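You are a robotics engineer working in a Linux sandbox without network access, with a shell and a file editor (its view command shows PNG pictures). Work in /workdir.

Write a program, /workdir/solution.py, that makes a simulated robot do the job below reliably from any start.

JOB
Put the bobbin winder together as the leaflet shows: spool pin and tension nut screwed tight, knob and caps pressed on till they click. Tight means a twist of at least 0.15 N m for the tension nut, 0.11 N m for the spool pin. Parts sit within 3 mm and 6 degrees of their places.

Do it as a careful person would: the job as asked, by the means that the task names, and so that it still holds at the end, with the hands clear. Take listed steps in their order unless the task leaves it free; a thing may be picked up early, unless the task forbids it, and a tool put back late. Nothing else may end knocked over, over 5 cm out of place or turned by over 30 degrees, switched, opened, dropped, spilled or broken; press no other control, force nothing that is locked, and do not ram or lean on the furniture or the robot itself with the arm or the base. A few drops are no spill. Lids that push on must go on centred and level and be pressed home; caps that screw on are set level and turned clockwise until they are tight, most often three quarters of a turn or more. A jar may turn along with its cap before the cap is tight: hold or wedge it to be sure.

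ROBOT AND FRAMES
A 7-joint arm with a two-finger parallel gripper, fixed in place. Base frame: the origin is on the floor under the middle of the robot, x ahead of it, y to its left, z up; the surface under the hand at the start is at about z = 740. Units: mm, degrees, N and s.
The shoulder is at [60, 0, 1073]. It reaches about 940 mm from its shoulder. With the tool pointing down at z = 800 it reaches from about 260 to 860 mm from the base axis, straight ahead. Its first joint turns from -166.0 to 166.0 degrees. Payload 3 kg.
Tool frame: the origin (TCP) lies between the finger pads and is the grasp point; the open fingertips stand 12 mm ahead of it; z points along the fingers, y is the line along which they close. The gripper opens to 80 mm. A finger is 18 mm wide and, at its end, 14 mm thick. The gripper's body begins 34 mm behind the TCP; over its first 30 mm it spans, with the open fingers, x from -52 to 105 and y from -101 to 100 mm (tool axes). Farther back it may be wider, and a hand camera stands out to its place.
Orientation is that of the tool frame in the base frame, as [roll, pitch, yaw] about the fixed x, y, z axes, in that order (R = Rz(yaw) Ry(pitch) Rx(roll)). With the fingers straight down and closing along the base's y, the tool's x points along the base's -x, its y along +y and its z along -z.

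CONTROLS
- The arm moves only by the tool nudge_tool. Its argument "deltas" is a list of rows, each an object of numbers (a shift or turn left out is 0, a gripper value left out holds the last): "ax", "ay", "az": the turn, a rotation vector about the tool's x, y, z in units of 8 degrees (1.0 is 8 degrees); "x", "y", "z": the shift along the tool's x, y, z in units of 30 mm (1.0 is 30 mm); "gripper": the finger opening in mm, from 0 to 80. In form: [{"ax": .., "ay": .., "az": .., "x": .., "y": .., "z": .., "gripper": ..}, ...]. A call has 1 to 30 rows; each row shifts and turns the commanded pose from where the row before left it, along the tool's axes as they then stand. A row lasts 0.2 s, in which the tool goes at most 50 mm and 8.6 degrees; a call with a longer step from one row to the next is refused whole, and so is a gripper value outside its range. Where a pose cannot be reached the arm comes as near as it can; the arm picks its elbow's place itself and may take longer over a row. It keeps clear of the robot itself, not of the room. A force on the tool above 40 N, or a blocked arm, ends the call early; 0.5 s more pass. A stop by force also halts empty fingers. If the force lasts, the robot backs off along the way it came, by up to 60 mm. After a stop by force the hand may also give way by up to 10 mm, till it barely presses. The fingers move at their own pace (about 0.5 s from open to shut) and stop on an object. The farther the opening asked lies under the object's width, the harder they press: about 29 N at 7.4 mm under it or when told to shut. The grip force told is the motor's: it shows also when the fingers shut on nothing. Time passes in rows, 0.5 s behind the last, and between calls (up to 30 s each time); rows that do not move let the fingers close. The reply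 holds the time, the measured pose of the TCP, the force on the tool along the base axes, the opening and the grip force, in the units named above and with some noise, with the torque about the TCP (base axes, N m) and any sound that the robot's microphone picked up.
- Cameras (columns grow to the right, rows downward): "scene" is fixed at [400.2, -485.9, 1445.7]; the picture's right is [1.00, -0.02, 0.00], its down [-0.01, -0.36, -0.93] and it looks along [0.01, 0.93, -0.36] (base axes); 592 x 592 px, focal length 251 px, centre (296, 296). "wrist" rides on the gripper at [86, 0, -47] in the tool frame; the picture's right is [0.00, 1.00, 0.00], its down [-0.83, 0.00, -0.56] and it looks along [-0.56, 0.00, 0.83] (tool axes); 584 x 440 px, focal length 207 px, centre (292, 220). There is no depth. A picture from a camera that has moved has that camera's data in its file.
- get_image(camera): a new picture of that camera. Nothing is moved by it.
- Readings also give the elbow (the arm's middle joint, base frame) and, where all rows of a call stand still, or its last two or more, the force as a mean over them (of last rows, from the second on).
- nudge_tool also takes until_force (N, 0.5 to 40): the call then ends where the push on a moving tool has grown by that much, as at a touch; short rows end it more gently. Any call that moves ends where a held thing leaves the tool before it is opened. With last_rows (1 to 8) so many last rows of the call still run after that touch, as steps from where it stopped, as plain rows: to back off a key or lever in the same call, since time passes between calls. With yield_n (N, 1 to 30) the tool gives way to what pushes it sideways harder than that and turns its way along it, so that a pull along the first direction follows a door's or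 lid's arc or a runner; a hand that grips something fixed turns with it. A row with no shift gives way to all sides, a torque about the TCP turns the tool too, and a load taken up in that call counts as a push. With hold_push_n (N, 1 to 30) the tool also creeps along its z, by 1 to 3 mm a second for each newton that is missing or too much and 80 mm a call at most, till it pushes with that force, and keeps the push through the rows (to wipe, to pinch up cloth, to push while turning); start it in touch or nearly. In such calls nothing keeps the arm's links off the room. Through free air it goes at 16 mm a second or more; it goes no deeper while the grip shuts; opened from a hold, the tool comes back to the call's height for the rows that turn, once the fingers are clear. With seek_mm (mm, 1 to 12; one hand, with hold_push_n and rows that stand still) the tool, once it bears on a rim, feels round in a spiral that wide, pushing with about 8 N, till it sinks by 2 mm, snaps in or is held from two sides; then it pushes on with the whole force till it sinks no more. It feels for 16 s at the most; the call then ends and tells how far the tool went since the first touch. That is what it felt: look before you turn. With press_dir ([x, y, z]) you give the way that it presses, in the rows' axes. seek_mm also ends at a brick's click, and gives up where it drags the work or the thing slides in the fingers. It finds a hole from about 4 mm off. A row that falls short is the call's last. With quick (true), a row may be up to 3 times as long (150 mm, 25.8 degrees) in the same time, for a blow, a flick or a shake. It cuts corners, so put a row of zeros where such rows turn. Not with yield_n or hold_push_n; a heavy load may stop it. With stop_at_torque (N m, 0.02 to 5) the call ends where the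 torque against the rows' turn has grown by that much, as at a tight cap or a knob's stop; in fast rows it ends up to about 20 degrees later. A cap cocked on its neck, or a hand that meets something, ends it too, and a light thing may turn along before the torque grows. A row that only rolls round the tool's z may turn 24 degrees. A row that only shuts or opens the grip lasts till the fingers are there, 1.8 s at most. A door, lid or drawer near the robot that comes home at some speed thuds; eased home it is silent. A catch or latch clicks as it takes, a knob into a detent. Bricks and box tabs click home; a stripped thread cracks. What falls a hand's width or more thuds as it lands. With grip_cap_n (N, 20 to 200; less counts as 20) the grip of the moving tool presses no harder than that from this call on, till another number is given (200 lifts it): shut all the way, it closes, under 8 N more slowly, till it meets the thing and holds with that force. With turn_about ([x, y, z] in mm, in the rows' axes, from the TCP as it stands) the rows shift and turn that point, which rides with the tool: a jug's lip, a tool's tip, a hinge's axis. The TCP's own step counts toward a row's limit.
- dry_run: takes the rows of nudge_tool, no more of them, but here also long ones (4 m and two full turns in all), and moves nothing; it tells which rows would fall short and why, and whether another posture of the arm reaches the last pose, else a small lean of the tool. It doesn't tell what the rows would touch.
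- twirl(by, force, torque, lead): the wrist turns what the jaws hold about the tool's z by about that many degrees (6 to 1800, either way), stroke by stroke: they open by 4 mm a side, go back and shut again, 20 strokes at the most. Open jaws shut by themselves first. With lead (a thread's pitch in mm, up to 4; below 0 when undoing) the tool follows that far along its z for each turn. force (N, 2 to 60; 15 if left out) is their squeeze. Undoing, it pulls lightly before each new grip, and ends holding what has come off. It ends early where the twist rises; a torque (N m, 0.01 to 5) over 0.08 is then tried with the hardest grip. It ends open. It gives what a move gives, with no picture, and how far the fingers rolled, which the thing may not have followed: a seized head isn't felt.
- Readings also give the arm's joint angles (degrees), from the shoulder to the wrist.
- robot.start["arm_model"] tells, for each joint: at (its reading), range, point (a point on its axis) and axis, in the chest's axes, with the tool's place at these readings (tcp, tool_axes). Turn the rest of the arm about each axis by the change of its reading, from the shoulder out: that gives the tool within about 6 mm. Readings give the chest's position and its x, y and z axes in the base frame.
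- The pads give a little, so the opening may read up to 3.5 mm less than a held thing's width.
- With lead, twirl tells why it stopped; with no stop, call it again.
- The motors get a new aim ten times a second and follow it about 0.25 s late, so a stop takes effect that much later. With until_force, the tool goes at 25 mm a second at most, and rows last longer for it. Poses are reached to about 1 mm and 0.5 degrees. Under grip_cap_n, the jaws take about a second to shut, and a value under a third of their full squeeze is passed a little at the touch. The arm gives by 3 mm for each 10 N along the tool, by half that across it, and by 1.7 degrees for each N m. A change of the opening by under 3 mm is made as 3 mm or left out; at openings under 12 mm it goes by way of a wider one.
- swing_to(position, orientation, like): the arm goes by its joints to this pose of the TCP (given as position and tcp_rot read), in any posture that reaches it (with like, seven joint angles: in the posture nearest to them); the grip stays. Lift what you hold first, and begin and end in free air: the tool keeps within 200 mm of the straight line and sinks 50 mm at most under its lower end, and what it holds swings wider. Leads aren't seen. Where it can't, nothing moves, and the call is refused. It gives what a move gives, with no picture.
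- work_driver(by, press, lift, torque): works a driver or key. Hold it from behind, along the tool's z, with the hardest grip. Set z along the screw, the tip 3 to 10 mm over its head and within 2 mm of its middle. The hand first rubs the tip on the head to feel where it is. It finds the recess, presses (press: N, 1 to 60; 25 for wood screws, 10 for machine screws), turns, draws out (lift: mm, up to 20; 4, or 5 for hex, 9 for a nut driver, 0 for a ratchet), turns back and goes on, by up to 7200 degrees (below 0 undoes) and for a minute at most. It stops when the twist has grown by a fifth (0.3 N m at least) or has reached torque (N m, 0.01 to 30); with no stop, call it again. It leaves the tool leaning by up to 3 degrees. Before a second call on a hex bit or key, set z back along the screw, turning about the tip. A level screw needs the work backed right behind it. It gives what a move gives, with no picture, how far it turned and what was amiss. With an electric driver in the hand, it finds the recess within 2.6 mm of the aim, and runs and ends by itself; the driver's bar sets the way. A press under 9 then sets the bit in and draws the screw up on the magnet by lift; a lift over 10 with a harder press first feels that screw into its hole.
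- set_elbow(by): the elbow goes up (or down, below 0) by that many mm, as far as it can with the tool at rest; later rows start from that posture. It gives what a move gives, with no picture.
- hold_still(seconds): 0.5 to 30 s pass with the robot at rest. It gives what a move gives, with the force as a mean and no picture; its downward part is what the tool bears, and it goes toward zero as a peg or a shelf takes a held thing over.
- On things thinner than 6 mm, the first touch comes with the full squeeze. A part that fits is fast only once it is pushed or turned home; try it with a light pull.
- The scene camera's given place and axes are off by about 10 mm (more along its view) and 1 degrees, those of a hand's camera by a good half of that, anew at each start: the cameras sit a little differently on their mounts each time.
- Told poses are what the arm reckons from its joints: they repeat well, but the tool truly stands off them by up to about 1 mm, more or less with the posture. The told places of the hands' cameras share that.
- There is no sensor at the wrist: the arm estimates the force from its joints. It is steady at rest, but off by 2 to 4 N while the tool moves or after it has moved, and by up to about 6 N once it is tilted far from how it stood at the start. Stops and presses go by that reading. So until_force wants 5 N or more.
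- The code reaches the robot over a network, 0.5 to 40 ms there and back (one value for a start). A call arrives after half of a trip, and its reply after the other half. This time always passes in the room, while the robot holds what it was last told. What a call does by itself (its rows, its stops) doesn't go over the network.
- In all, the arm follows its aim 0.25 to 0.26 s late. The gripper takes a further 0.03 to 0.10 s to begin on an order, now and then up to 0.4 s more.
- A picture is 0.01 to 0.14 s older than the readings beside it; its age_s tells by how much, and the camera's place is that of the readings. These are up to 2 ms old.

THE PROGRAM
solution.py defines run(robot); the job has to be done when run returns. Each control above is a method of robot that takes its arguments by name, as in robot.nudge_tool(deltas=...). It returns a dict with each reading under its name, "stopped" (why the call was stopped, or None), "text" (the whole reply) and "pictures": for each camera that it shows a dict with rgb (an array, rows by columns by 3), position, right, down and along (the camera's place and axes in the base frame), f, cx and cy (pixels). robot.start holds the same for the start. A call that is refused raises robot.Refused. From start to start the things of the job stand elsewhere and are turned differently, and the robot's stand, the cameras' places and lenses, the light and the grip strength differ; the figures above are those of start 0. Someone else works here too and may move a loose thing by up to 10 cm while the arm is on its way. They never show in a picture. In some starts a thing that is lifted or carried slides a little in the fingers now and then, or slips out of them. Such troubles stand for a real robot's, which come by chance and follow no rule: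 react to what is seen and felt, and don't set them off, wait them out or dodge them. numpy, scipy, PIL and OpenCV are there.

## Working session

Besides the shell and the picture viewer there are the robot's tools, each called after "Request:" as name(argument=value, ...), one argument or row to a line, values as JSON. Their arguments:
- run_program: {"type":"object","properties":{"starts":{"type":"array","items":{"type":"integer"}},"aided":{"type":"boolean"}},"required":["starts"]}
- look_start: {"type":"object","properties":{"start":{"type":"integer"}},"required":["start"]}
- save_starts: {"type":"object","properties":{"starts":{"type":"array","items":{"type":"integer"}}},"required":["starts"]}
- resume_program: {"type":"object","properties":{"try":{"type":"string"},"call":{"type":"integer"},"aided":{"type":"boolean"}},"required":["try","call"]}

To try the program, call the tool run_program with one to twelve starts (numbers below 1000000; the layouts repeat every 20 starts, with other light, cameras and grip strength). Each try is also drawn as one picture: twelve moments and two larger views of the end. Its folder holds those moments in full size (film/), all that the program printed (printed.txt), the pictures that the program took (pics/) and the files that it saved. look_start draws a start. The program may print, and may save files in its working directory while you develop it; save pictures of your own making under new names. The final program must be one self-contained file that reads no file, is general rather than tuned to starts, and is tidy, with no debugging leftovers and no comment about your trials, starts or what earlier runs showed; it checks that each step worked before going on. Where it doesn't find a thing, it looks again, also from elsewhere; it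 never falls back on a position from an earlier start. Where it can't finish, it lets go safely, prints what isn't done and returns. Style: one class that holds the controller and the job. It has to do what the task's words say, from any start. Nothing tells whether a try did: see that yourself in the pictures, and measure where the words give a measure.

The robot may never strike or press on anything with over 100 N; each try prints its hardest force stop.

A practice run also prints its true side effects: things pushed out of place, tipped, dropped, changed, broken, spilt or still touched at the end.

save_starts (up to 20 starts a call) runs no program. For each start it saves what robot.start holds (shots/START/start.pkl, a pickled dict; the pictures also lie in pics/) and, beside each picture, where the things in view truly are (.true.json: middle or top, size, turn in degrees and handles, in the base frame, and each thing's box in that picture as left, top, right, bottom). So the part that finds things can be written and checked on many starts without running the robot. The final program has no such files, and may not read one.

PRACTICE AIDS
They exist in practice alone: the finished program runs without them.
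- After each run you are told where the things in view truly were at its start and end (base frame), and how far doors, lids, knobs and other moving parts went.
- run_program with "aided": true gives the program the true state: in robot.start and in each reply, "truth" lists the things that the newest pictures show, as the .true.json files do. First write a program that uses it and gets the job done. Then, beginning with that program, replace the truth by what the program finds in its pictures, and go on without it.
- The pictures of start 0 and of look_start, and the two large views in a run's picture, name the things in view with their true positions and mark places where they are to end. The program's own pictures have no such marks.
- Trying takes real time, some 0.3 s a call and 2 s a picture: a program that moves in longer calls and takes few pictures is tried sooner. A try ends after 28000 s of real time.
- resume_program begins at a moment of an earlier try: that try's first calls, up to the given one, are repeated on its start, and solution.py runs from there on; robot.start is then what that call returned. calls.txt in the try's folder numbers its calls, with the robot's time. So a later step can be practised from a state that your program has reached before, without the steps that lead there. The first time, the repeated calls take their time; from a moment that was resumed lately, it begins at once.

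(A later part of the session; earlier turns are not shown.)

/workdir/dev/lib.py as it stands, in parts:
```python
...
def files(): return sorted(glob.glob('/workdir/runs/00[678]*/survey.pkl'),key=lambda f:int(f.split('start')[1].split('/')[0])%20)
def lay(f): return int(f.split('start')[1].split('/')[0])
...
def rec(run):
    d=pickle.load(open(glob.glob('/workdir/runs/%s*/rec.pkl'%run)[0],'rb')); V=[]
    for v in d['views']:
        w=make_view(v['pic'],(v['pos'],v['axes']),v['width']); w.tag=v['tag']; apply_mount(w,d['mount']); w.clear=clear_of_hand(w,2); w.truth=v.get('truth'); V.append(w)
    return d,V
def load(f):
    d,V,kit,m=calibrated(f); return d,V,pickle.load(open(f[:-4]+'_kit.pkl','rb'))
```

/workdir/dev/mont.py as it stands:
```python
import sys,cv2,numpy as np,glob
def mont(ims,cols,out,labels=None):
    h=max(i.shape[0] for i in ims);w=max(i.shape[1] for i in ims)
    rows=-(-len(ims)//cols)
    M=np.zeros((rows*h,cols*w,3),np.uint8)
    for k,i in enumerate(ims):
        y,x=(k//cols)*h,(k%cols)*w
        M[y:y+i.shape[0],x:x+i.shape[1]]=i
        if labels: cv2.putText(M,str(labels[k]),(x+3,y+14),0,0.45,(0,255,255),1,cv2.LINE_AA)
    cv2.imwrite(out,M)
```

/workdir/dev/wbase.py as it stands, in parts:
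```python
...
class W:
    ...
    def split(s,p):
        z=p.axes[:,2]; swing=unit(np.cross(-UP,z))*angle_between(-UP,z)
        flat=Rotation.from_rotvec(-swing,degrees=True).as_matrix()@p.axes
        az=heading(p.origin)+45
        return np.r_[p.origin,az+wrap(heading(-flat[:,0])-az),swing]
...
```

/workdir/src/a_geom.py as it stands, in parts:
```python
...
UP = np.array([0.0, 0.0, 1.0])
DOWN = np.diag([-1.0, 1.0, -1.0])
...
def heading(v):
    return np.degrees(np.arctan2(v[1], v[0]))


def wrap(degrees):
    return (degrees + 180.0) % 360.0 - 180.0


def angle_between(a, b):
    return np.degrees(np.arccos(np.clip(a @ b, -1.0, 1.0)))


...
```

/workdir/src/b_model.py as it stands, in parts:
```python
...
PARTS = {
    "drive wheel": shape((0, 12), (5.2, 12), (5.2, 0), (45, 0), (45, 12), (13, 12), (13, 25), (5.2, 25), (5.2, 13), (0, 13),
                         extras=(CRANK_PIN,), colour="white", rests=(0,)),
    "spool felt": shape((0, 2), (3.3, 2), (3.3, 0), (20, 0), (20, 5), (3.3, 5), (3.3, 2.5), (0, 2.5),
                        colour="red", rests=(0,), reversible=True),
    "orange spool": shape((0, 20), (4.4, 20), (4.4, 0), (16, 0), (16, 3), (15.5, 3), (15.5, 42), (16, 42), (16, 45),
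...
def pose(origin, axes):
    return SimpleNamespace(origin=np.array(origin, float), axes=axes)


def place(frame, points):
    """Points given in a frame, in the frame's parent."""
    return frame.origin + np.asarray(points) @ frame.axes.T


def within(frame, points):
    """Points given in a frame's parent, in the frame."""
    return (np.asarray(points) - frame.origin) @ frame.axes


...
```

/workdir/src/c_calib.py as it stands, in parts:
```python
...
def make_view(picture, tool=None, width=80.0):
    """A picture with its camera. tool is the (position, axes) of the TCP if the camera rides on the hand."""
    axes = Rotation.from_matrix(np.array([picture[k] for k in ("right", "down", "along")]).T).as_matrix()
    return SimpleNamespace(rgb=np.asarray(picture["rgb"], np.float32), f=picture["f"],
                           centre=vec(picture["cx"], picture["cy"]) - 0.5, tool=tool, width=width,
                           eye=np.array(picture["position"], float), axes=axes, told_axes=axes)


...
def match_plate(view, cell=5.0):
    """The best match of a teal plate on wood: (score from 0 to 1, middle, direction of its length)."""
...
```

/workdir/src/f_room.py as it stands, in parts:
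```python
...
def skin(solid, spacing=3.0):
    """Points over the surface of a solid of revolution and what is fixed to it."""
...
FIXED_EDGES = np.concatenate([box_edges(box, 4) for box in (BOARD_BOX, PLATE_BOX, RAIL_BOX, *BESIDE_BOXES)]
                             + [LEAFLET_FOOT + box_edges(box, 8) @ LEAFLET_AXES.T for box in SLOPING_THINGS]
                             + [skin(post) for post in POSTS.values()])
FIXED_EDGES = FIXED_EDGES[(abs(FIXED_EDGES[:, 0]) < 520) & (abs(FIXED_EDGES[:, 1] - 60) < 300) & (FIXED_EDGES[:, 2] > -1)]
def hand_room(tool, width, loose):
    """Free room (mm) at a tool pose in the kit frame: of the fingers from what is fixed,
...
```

View /workdir/start0/pics/000_scene.png

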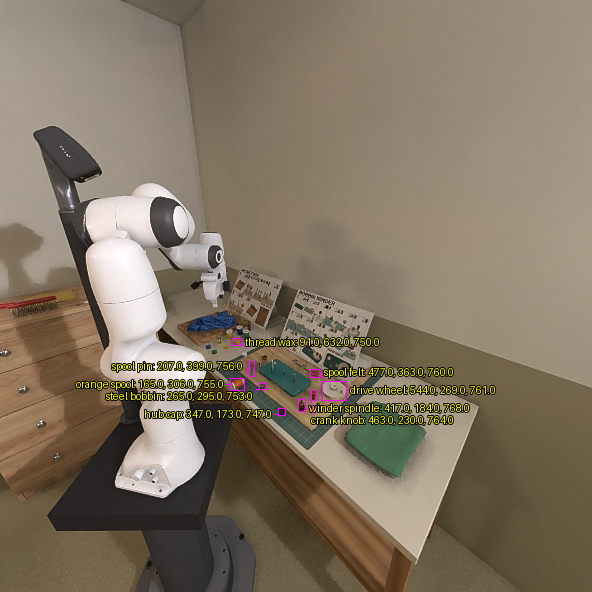

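```bash
cd /workdir && cut -c1-220 runs/009_start45/log.txt | grep -v '^ *settle' | head -90
```

```text
mount [  2.73 -50.06 -96.93  -0.01  -0.45   0.09] 0.040788572018458175 kit [420.73 484.63 748.22] 0.727417241171205
['drive wheel', 'winder spindle', 'steel bobbin', 'tension disc0', 'tension disc1', 'tension spring', 'spool felt', 'orange spool', 'hub cap', 'crank knob', 'tension nut', 'spool pin', 'spool cap']
drive wheel
  yaw (np.float64(0.05382864963662058), 40, array([15.28, 10.76, 33.06]))
  grip 80.0 t 32.0 [119.25 -33.17 149.68] F [0.3, -0.7, 0.6] T [0.13, 0.14, -0.1] w 80.1 0.1 None {'mean force': [0.33, -0.76, 0.55]}
  fit drive wheel [189.78  85.21  -0.66] [ 0.12  0.51 -0.44] -45.22932889583367 0.82
  grip 38.0 t 38.2 [190.21  85.19  59.88] F [1.6, -0.8, 0.8] T [0.08, 0.08, 0.01] w 38.5 0.1 None {'mean force': [1.89, -0.87, 1.11]}
  at t 44.0 [190.14  85.12  25.08] F [1.6, -4.1, 1.3] T [0.43, 0.07, -0.13] w 38.5 0.0 None {}
  err [-0.28  0.25  0.24]
  grip 0.0 t 45.2 [190.21  85.47  25.28] F [1.6, -3.0, 1.4] T [0.29, 0.16, -0.1] w 25.5 26.2 None {'mean force': [1.39, -3.38, 1.19]}
  held [-0.21  0.   25.94]
  lifted t 46.5 [189.85  84.98  55.18] F [2.5, -2.5, -3.7] T [0.29, 0.32, -0.15] w 25.5 25.8 None {}
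  hover t 52.3 [60.1  -0.27 88.18] F [1.4, 0.3, -3.1] T [-0.06, 0.1, -0.05] w 25.7 26.2 None {}
  down t 58.9 [60.31 -0.06 57.88] F [2.1, -0.8, -1.3] T [0.16, 0.29, -0.05] w 25.7 26.4 None {}
  down t 61.6 [60.67  0.01 49.18] F [2.1, -1.2, -0.3] T [0.16, 0.19, -0.08] w 25.7 25.8 None {}
  bottom at 3.2429642390791287 top 38 seat 3.8
  grip 36.0 t 62.6 [60.46  0.08 48.28] F [3.1, -2.5, 1.6] T [0.34, 0.28, 0.0] w 35.6 0.1 None {'mean force': [2.71, -2.21, 1.37]}
hub cap
  yaw (np.float64(0.32100458823326716), 40, array([ 3.78, 13.15, 30.78]))
  grip 80.0 t 65.3 [60.31 -0.2  87.98] F [0.2, -1.1, -0.2] T [0.21, -0.04, -0.03] w 79.6 0.0 None {'mean force': [0.17, -1.13, -0.23]}
  fit hub cap [ 125.94 -102.9     0.15] [-0.11  0.8   0.36] -45.05037998850897 0.83
  grip 34.0 t 71.1 [ 127.44 -102.96   49.48] F [1.8, -1.8, 2.0] T [0.07, 0.16, 0.04] w 34.3 0.0 None {'mean force': [1.79, -1.77, 2.06]}
  at t 76.9 [ 125.74 -102.96   14.08] F [1.9, -1.0, 1.7] T [0.07, 0.24, 0.02] w 34.3 0.0 None {}
  err [ 0.08 -0.19 -0.06]
  grip 0.0 t 78.0 [ 125.74 -102.96   14.08] F [1.9, -1.0, 1.8] T [0.06, 0.24, 0.02] w 21.1 26.1 None {'mean force': [1.92, -0.98, 1.76]}
  held [-0.01 -0.   13.94]
  lifted t 79.4 [ 126.52 -103.59   43.08] F [3.3, -1.0, -1.0] T [0.08, 0.34, -0.07] w 21.1 26.4 None {}
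  yaw (np.float64(0.2266691011087088), -30, array([11.01,  4.95, 40.74]))
  hover t 87.1 [59.96  0.01 76.08] F [2.2, -2.0, 2.0] T [0.21, 0.29, 0.07] w 21.1 25.9 None {}
  down t 90.9 [60.1   1.   64.78] F [0.4, -2.9, 5.3] T [0.24, 0.21, -0.01] w 21.1 26.4 None {}
  bottom at 30.846831750764636 top 38 seat 28.8
  grip 32.0 t 92.3 [60.1   0.86 64.88] F [1.1, -1.9, 0.9] T [0.25, 0.18, 0.0] w 32.1 0.0 None {'mean force': [1.05, -1.88, 0.96]}
  grip 0.0 t 94.8 [ 60.24   0.01 102.18] F [3.2, -2.3, 0.4] T [0.26, 0.41, -0.09] w 0.0 20.1 None {'mean force': [3.18, -2.32, 0.38]}
  down t 100.6 [59.89  0.36 76.88] F [1.5, -1.4, 2.9] T [0.13, 0.25, 0.0] w 0.0 20.0 stopped in row 20: the force on the tool changed by as much as was asked; the commanded pose now lies on the row's line, as far along a
  top at 44.884867583833625 42.8
clock: 100.6
position: [463.3, 442.5, 825.1]
tcp_rot: [180.0, 0.1, -164.9]
contact_force: [1.5, -1.4, 2.9]
wrist_torque: [0.13, 0.25, 0.0]
width: 0.0
gripper_force: 20.0
joint angles: [49.6, 29.9, -1.9, 116.5, 1.6, 33.6, 31.4]
elbow: [210.0, 173.2, 1306.0]
joints allow a turn about the tool's z of: [120.0, -280.0]
chest position: [0.0, 0.2, 1073.1]
chest axes: [[1.0, 0.0, 0.0], [0.0, 1.0, 0.0], [0.0, 0.0, 1.0]]
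stopped in row 20: the force on the tool changed by as much as was asked; the commanded pose now lies on the row's line, as far along as the tool got
  down t 103.3 [59.82  0.43 76.88] F [1.8, -1.6, 3.0] T [0.07, 0.23, -0.04] w 0.0 20.0 stopped in row 11: the force on the tool changed by as much as was asked; the commanded pose now lies on the row's line, as far along
  top at 44.884867583833625 42.8
clock: 103.3
position: [463.3, 442.6, 825.1]
tcp_rot: [180.0, 0.1, -164.9]
contact_force: [1.8, -1.6, 3.0]
wrist_torque: [0.07, 0.23, -0.04]
width: 0.0
gripper_force: 20.0
joint angles: [49.6, 29.9, -1.9, 116.5, 1.6, 33.5, 31.5]
elbow: [211.1, 173.0, 1306.1]
joints allow a turn about the tool's z of: [120.0, -280.0]
chest position: [0.0, 0.2, 1073.1]
chest axes: [[1.0, 0.0, 0.0], [0.0, 1.0, 0.0], [0.0, 0.0, 1.0]]
stopped in row 11: the force on the tool changed by as much as was asked; the commanded pose now lies on the row's line, as far along as the tool got
  down t 105.9 [59.82  0.43 76.88] F [1.9, -2.2, 2.4] T [0.16, 0.23, 0.0] w 0.0 19.6 stopped in row 10: the force on the tool changed by as much as was asked; the commanded pose now lies on the row's line, as far along a
  top at 44.884867583833625 42.8
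clock: 105.9
position: [463.3, 442.6, 825.1]
tcp_rot: [180.0, 0.1, -164.9]
contact_force: [1.9, -2.2, 2.4]
wrist_torque: [0.16, 0.23, 0.0]
width: 0.0
gripper_force: 19.6
joint angles: [49.6, 29.9, -1.9, 116.5, 1.6, 33.6, 31.5]
elbow: [211.1, 173.0, 1306.1]
joints allow a turn about the tool's z of: [120.0, -280.0]
chest position: [0.0, 0.2, 1073.1]
chest axes: [[1.0, 0.0, 0.0], [0.0, 1.0, 0.0], [0.0, 0.0, 1.0]]
stopped in row 10: the force on the tool changed by as much as was asked; the commanded pose now lies on the row's line, as far along as the tool got
  down t 108.5 [59.75  0.5  76.88] F [1.7, -2.5, 2.3] T [0.2, 0.19, 0.01] w 0.0 20.2 stopped in row 10: the force on the tool changed by as much as was asked; the commanded pose now lies on the row's line, as far along a
  top at 44.884867583833625 42.8
clock: 108.5
position: [463.3, 442.7, 825.1]
tcp_rot: [180.0, 0.1, -164.9]
contact_force: [1.7, -2.5, 2.3]
wrist_torque: [0.2, 0.19, 0.01]
width: 0.0
gripper_force: 20.2
joint angles: [49.5, 29.9, -1.8, 116.4, 1.6, 33.6, 31.5]
elbow: [211.1, 173.0, 1306.1]
joints allow a turn about the tool's z of: [120.0, -280.0]
```

```bash
cd /workdir && cat > dev/lay.py <<'E'
from lib import *
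for f in files():
    d,V,k=load(f); R=pickle.load(open(f[:-4]+'_det.pkl','rb'))
    s='%2d o(%.0f,%.0f) r%.0f face-az %.0f |'%(lay(f)%20,*k.origin[:2],np.hypot(*k.origin[:2]),wrap(heading(k.axes[:,1])-heading(k.origin)))
    for n,p,sc,dt in R:
        if n in('drive wheel','spool felt','tension disc'): continue
        c=within(k,place(p,(0,0,PARTS[n].height/2))); t=angle_between(UP,p.axes[:,2])
        s+=' %s(%.0f,%.0f'%(n.split()[-1][:4] if 'cap' not in n else n[:3],*c[:2])+(',t%.0f h%.0f)'%(t,heading(k.axes.T@p.axes[:,2])) if t>12 else ')')
    print(s)
E
python3 dev/lay.py
```

```text
 0 o(351,342) r490 face-az 1 | spoo(-105,-158,t84 h-93) knob(161,0) spin(160,-65) nut(-163,28) hub(118,-123) spo(-263,-16) pin(-141,-62,t98 h-37) bobb(-26,-94) spri(-138,-17)
 0 o(351,343) r491 face-az 1 | spoo(-106,-157,t92 h88) knob(160,-0) spin(160,-66) nut(-163,28) hub(118,-123) spo(-264,-16) pin(-142,-62,t98 h-37) bobb(-26,-93) spri(-138,-17)
 1 o(280,414) r499 face-az -11 | spoo(-293,137,t94 h157) knob(114,-84,t82 h-120) spin(160,-65) nut(-157,-78) hub(252,-125) spo(-2,-122) pin(-144,105,t95 h-58) bobb(182,-110,t33 h-94) spri(-158,65)
 2 o(314,520) r608 face-az -14 | spoo(-240,119) knob(160,0) spin(160,-65) nut(-173,30) hub(215,-10) spo(72,-113,t29 h-96) pin(-60,-94,t98 h-23) bobb(231,-94) spri(-136,26)
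 3 o(314,449) r548 face-az -10 | spoo(-211,-20) knob(160,0) spin(131,-87) nut(-156,119) hub(248,-114,t24 h-100) spo(-257,-106) pin(-165,-63,t99 h-111) bobb(-30,-120) spri(-139,15)
 4 o(315,379) r492 face-az -5 | spoo(-260,-123) knob(160,0) spin(160,-65) nut(-166,23) hub(66,-92) spo(6,-94) pin(-157,112,t100 h-47) bobb(236,-102,t12 h-95) spri(-104,129,t75 h-118)
 5 o(421,485) r642 face-az -4 | spoo(-188,16) knob(-160,-32,t79 h-119) spin(58,-85) nut(-174,-89) hub(126,-103) spo(-235,87) pin(-165,80) bobb(181,-95) spri(-132,109)
 6 o(244,448) r511 face-az -16 | spoo(-199,110) knob(5,-85,t85 h10) spin(153,-88) nut(-96,-83) hub(215,-10) spo(-225,60) pin(-155,-92,t94 h-23) bobb(67,-119) spri(-140,100)
 7 o(280,484) r559 face-az -15 | spoo(-124,-120) knob(-141,24,t81 h24) spin(160,-65) nut(-150,-64) hub(-7,-101) spo(43,-118) pin(-117,94,t95 h128) bobb(264,-124) spri(-151,116)
 8 o(315,520) r608 face-az -14 | spoo(-215,113) knob(160,-0) spin(162,-86) nut(-159,26) hub(21,-97) spo(-251,17,t32 h-179) pin(-143,-78,t98 h84) bobb(74,-101) spri(-177,89)
 9 o(456,378) r592 face-az 5 | spoo(-223,83) knob(142,-91,t81 h41) spin(99,-85) nut(-176,36) hub(215,-10) spo(-239,-62) pin(-94,85,t97 h-114) bobb(261,-106) spri(-133,-39)
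10 o(350,413) r542 face-az -5 | spoo(-222,-104) knob(160,0) spin(160,-65) nut(-69,-85) hub(74,-118,t13 h77) spo(-243,-9) pin(-176,-48,t96 h-94) bobb(175,-124,t13 h-128) spri(-105,106)
11 o(350,485) r598 face-az -9 | spoo(-201,114) knob(-81,103,t85 h-40) spin(160,-65) nut(-138,23) hub(264,44) spo(51,-111,t42 h-87) pin(-163,-56,t98 h-119) bobb(215,-68) spri(-150,118)
12 o(315,378) r492 face-az -5 | spoo(-46,-126,t16 h-121) knob(160,-0) spin(67,-89) nut(-152,38) hub(148,-123) spo(-211,92) pin(-146,-65,t98 h48) bobb(205,-102) spri(-138,-26)
13 o(314,378) r491 face-az -5 | spoo(-183,-82) knob(78,-81,t86 h179) spin(140,-87) nut(-159,-16) hub(264,-10) spo(27,-111,t35 h-102) pin(-118,89,t99 h29) bobb(74,-123) spri(-176,115)
14 o(315,378) r492 face-az -5 | spoo(-218,76) knob(160,0) spin(160,-65) nut(-97,89) hub(-6,-113,t30 h-95) spo(-206,23) pin(-139,59,t98 h7) bobb(252,-115) spri(-56,-85)
15 o(421,414) r590 face-az 1 | spoo(60,-97) knob(160,0) spin(160,-65) nut(-162,-16) hub(264,-114) spo(-263,69) pin(-170,120,t98 h128) bobb(188,-123) spri(-77,83)
16 o(440,45) r442 face-az -6 | spoo(-264,86) knob(160,0) spin(-20,-85) nut(41,-89) hub(135,-112,t31 h-80) spo(-230,-24) pin(-136,28,t99 h60) bobb(199,-100) spri(-93,126)
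17 o(421,343) r543 face-az 6 | spoo(-262,-112) knob(103,-83,t83 h123) spin(146,-84) nut(-124,-87) hub(-28,-114,t28 h-86) spo(-212,34) pin(-159,62,t97 h73) bobb(198,-114,t23 h-83) spri(-123,125)
18 o(386,449) r592 face-az -4 | spoo(-177,-149,t91 h86) knob(-13,-82,t78 h127) spin(160,-65) nut(-160,5) hub(129,-116,t28 h-89) spo(-251,62,t36 h-174) pin(-165,80) bobb(36,-123) spri(-169,-32)
19 o(491,414) r642 face-az 5 | spoo(45,-123) knob(160,0) spin(171,-87) nut(-167,115) hub(214,-10) spo(-236,97) pin(-160,-54,t98 h81) bobb(262,-110) spri(-80,78)
```

View /workdir/runs/009_start45/film/11_788s.png

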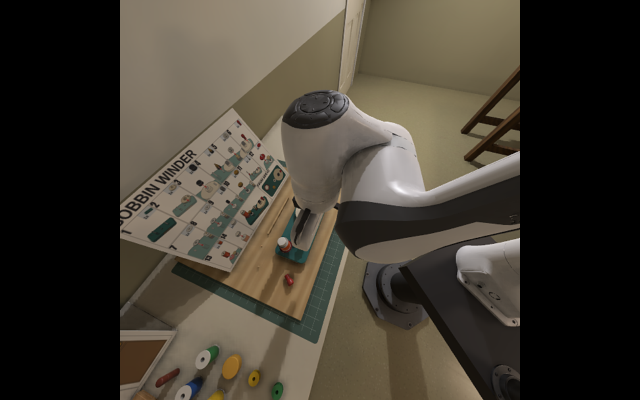

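```bash
cd /workdir && cat > dev/t5.py <<'E'
from lib import *
d,V=rec('009'); k=d['kit']
L=[(i,v.tag,t) for i,v in enumerate(V) for t in v.truth or [] if t['name']=='crank knob']
for i,tag,t in L[::5]: print(i,tag,within(k,t['centre']),t['tilt'],t['yaw'])
print(len(FIXED_EDGES))
C=np.concatenate([skin(p) for p in PARTS.values()]); print(len(C))
t=time.time()
for i in range(100): hand_room(pose((0,-80,20),DOWN),30,C)
print((time.time()-t)*10,'ms')
for s in range(0,20,3):
    st=pickle.load(open('shots/%d/start.pkl'%s,'rb'))
    print(s,[round(float(match_plate(make_view(p))[0]),2) for p in st['pictures'].values()],list(st['pictures']))
for f in files()[:5]:
    d,V,k=load(f); print([round(float(match_plate(v)[0]),2) for v in V[:1]])
E
python3 dev/t5.py; grep -rh -i "reach\|short" runs/01*/log.txt | cut -c1-400 | head -8; head -c 1500 runs/009_start45/calls.txt
```

```text
0 over [-159.85  -32.22    8.78] 83 16.0
5 cal [-159.85  -32.22    8.78] 83 16.0
10 cal [-159.85  -32.22    8.78] 83 16.0
15 down drive wheel [-161.26  -32.22    8.78] 83 67.0
20 hover hub cap [-161.26  -32.22    8.78] 83 67.0
25 pre winder spindle [-161.26  -32.22    8.78] 83 67.0
30 pre steel bobbin [-161.26  -32.22    8.78] 83 67.0
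35 off steel bobbin [-161.97  -31.51    8.78] 83 67.0
40 down tension disc0 [-161.97  -31.51    8.78] 83 67.0
45 hover tension disc1 [-161.97  -31.51    8.78] 83 67.0
50 shut tension spring [-161.97  -31.51    8.78] 83 67.0
55 pre tension nut [-161.97  -31.51    8.78] 83 67.0
60 twirl tension nut [-161.27  -30.8     8.78] 83 67.0
65 shut spool pin [-161.27  -30.8     8.78] 83 67.0
70 twirl spool pin [-164.8   -28.69    8.78] 82 87.0
75 hover spool felt [-164.8   -28.69    8.78] 82 87.0
80 shut orange spool [-165.51  -27.98    8.78] 82 87.0
85 pre spool cap [-165.51  -27.98    8.78] 82 87.0
90 pressed spool cap [-165.51  -27.98    8.78] 82 87.0
1830
3777
7.005369663238525 ms
0 [0.73, 0.29] ['scene', 'wrist']
3 [0.83, 0.9] ['scene', 'wrist']
6 [0.43, 0.08] ['scene', 'wrist']
9 [0.75, 0.16] ['scene', 'wrist']
12 [0.8, 0.73] ['scene', 'wrist']
15 [0.63, 0.89] ['scene', 'wrist']
18 [0.75, 0.79] ['scene', 'wrist']
[0.94]
[0.94]
[0.96]
[0.94]
[0.95]
1 5.2 s nudge_tool
2 5.2 s get_image
3 7.9 s nudge_tool
4 7.9 s get_image
5 10.5 s nudge_tool
6 10.5 s get_image
7 12.7 s nudge_tool
8 12.7 s get_image
9 16.2 s nudge_tool
10 16.3 s get_image
11 19.8 s nudge_tool
12 19.9 s get_image
13 22.0 s nudge_tool
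14 22.0 s get_image
15 24.4 s nudge_tool
16 24.4 s get_image
17 26.2 s nudge_tool
18 26.2 s get_image
19 27.5 s nudge_tool
20 27.6 s get_image
21 28.9 s nudge_tool
22 28.9 s get_image
23 32.0 s nudge_tool
24 34.8 s nudge_tool
25 34.8 s get_image
26 36.9 s nudge_tool
27 37.0 s get_image
28 38.2 s nudge_tool
29 39.2 s nudge_tool
30 40.1 s nudge_tool
31 41.0 s nudge_tool
32 42.0 s nudge_tool
33 42.9 s nudge_tool
34 44.0 s nudge_tool
35 45.2 s nudge_tool
36 45.2 s get_image
37 46.5 s nudge_tool
38 49.5 s nudge_tool
39 50.4 s nudge_tool
40 51.4 s nudge_tool
41 52.3 s nudge_tool
42 52.3 s get_image
43 58.9 s nudge_tool
44 61.6 s nudge_tool
45 61.6 s get_image
46 62.6 s nudge_tool
47 63.9 s nudge_tool
48 63.9 s get_image
49 65.3 s nudge_tool
50 67.5 s nudge_tool
51 67.5 s get_image
52 69.9 s nudge_tool
53 69.9 s get_image
54 71.1 s nudge_tool
55 72.0 s nudge_tool
56 73.0 s nudge_tool
57 73.9 s nudge_tool
58 74.8 s nudge_tool
59 75.8 s nudge_tool
60 76.9 s nudge_tool
61 78.0 s nudge_tool
62 78.0 s get_image
63 79.4 s nudge_tool
64 83.4 s nudge_tool
65 84.3 s nudge_tool
66 85.3 s nudge_tool
67 86.2 s nudge_tool
68 87.1 s nudge_tool
69 87.2 s get_image
70 90.9 s nudge_tool
71 90.9 s get_image
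72 92.3 s nudge_tool
73 93.6 s nudge_tool
74
```

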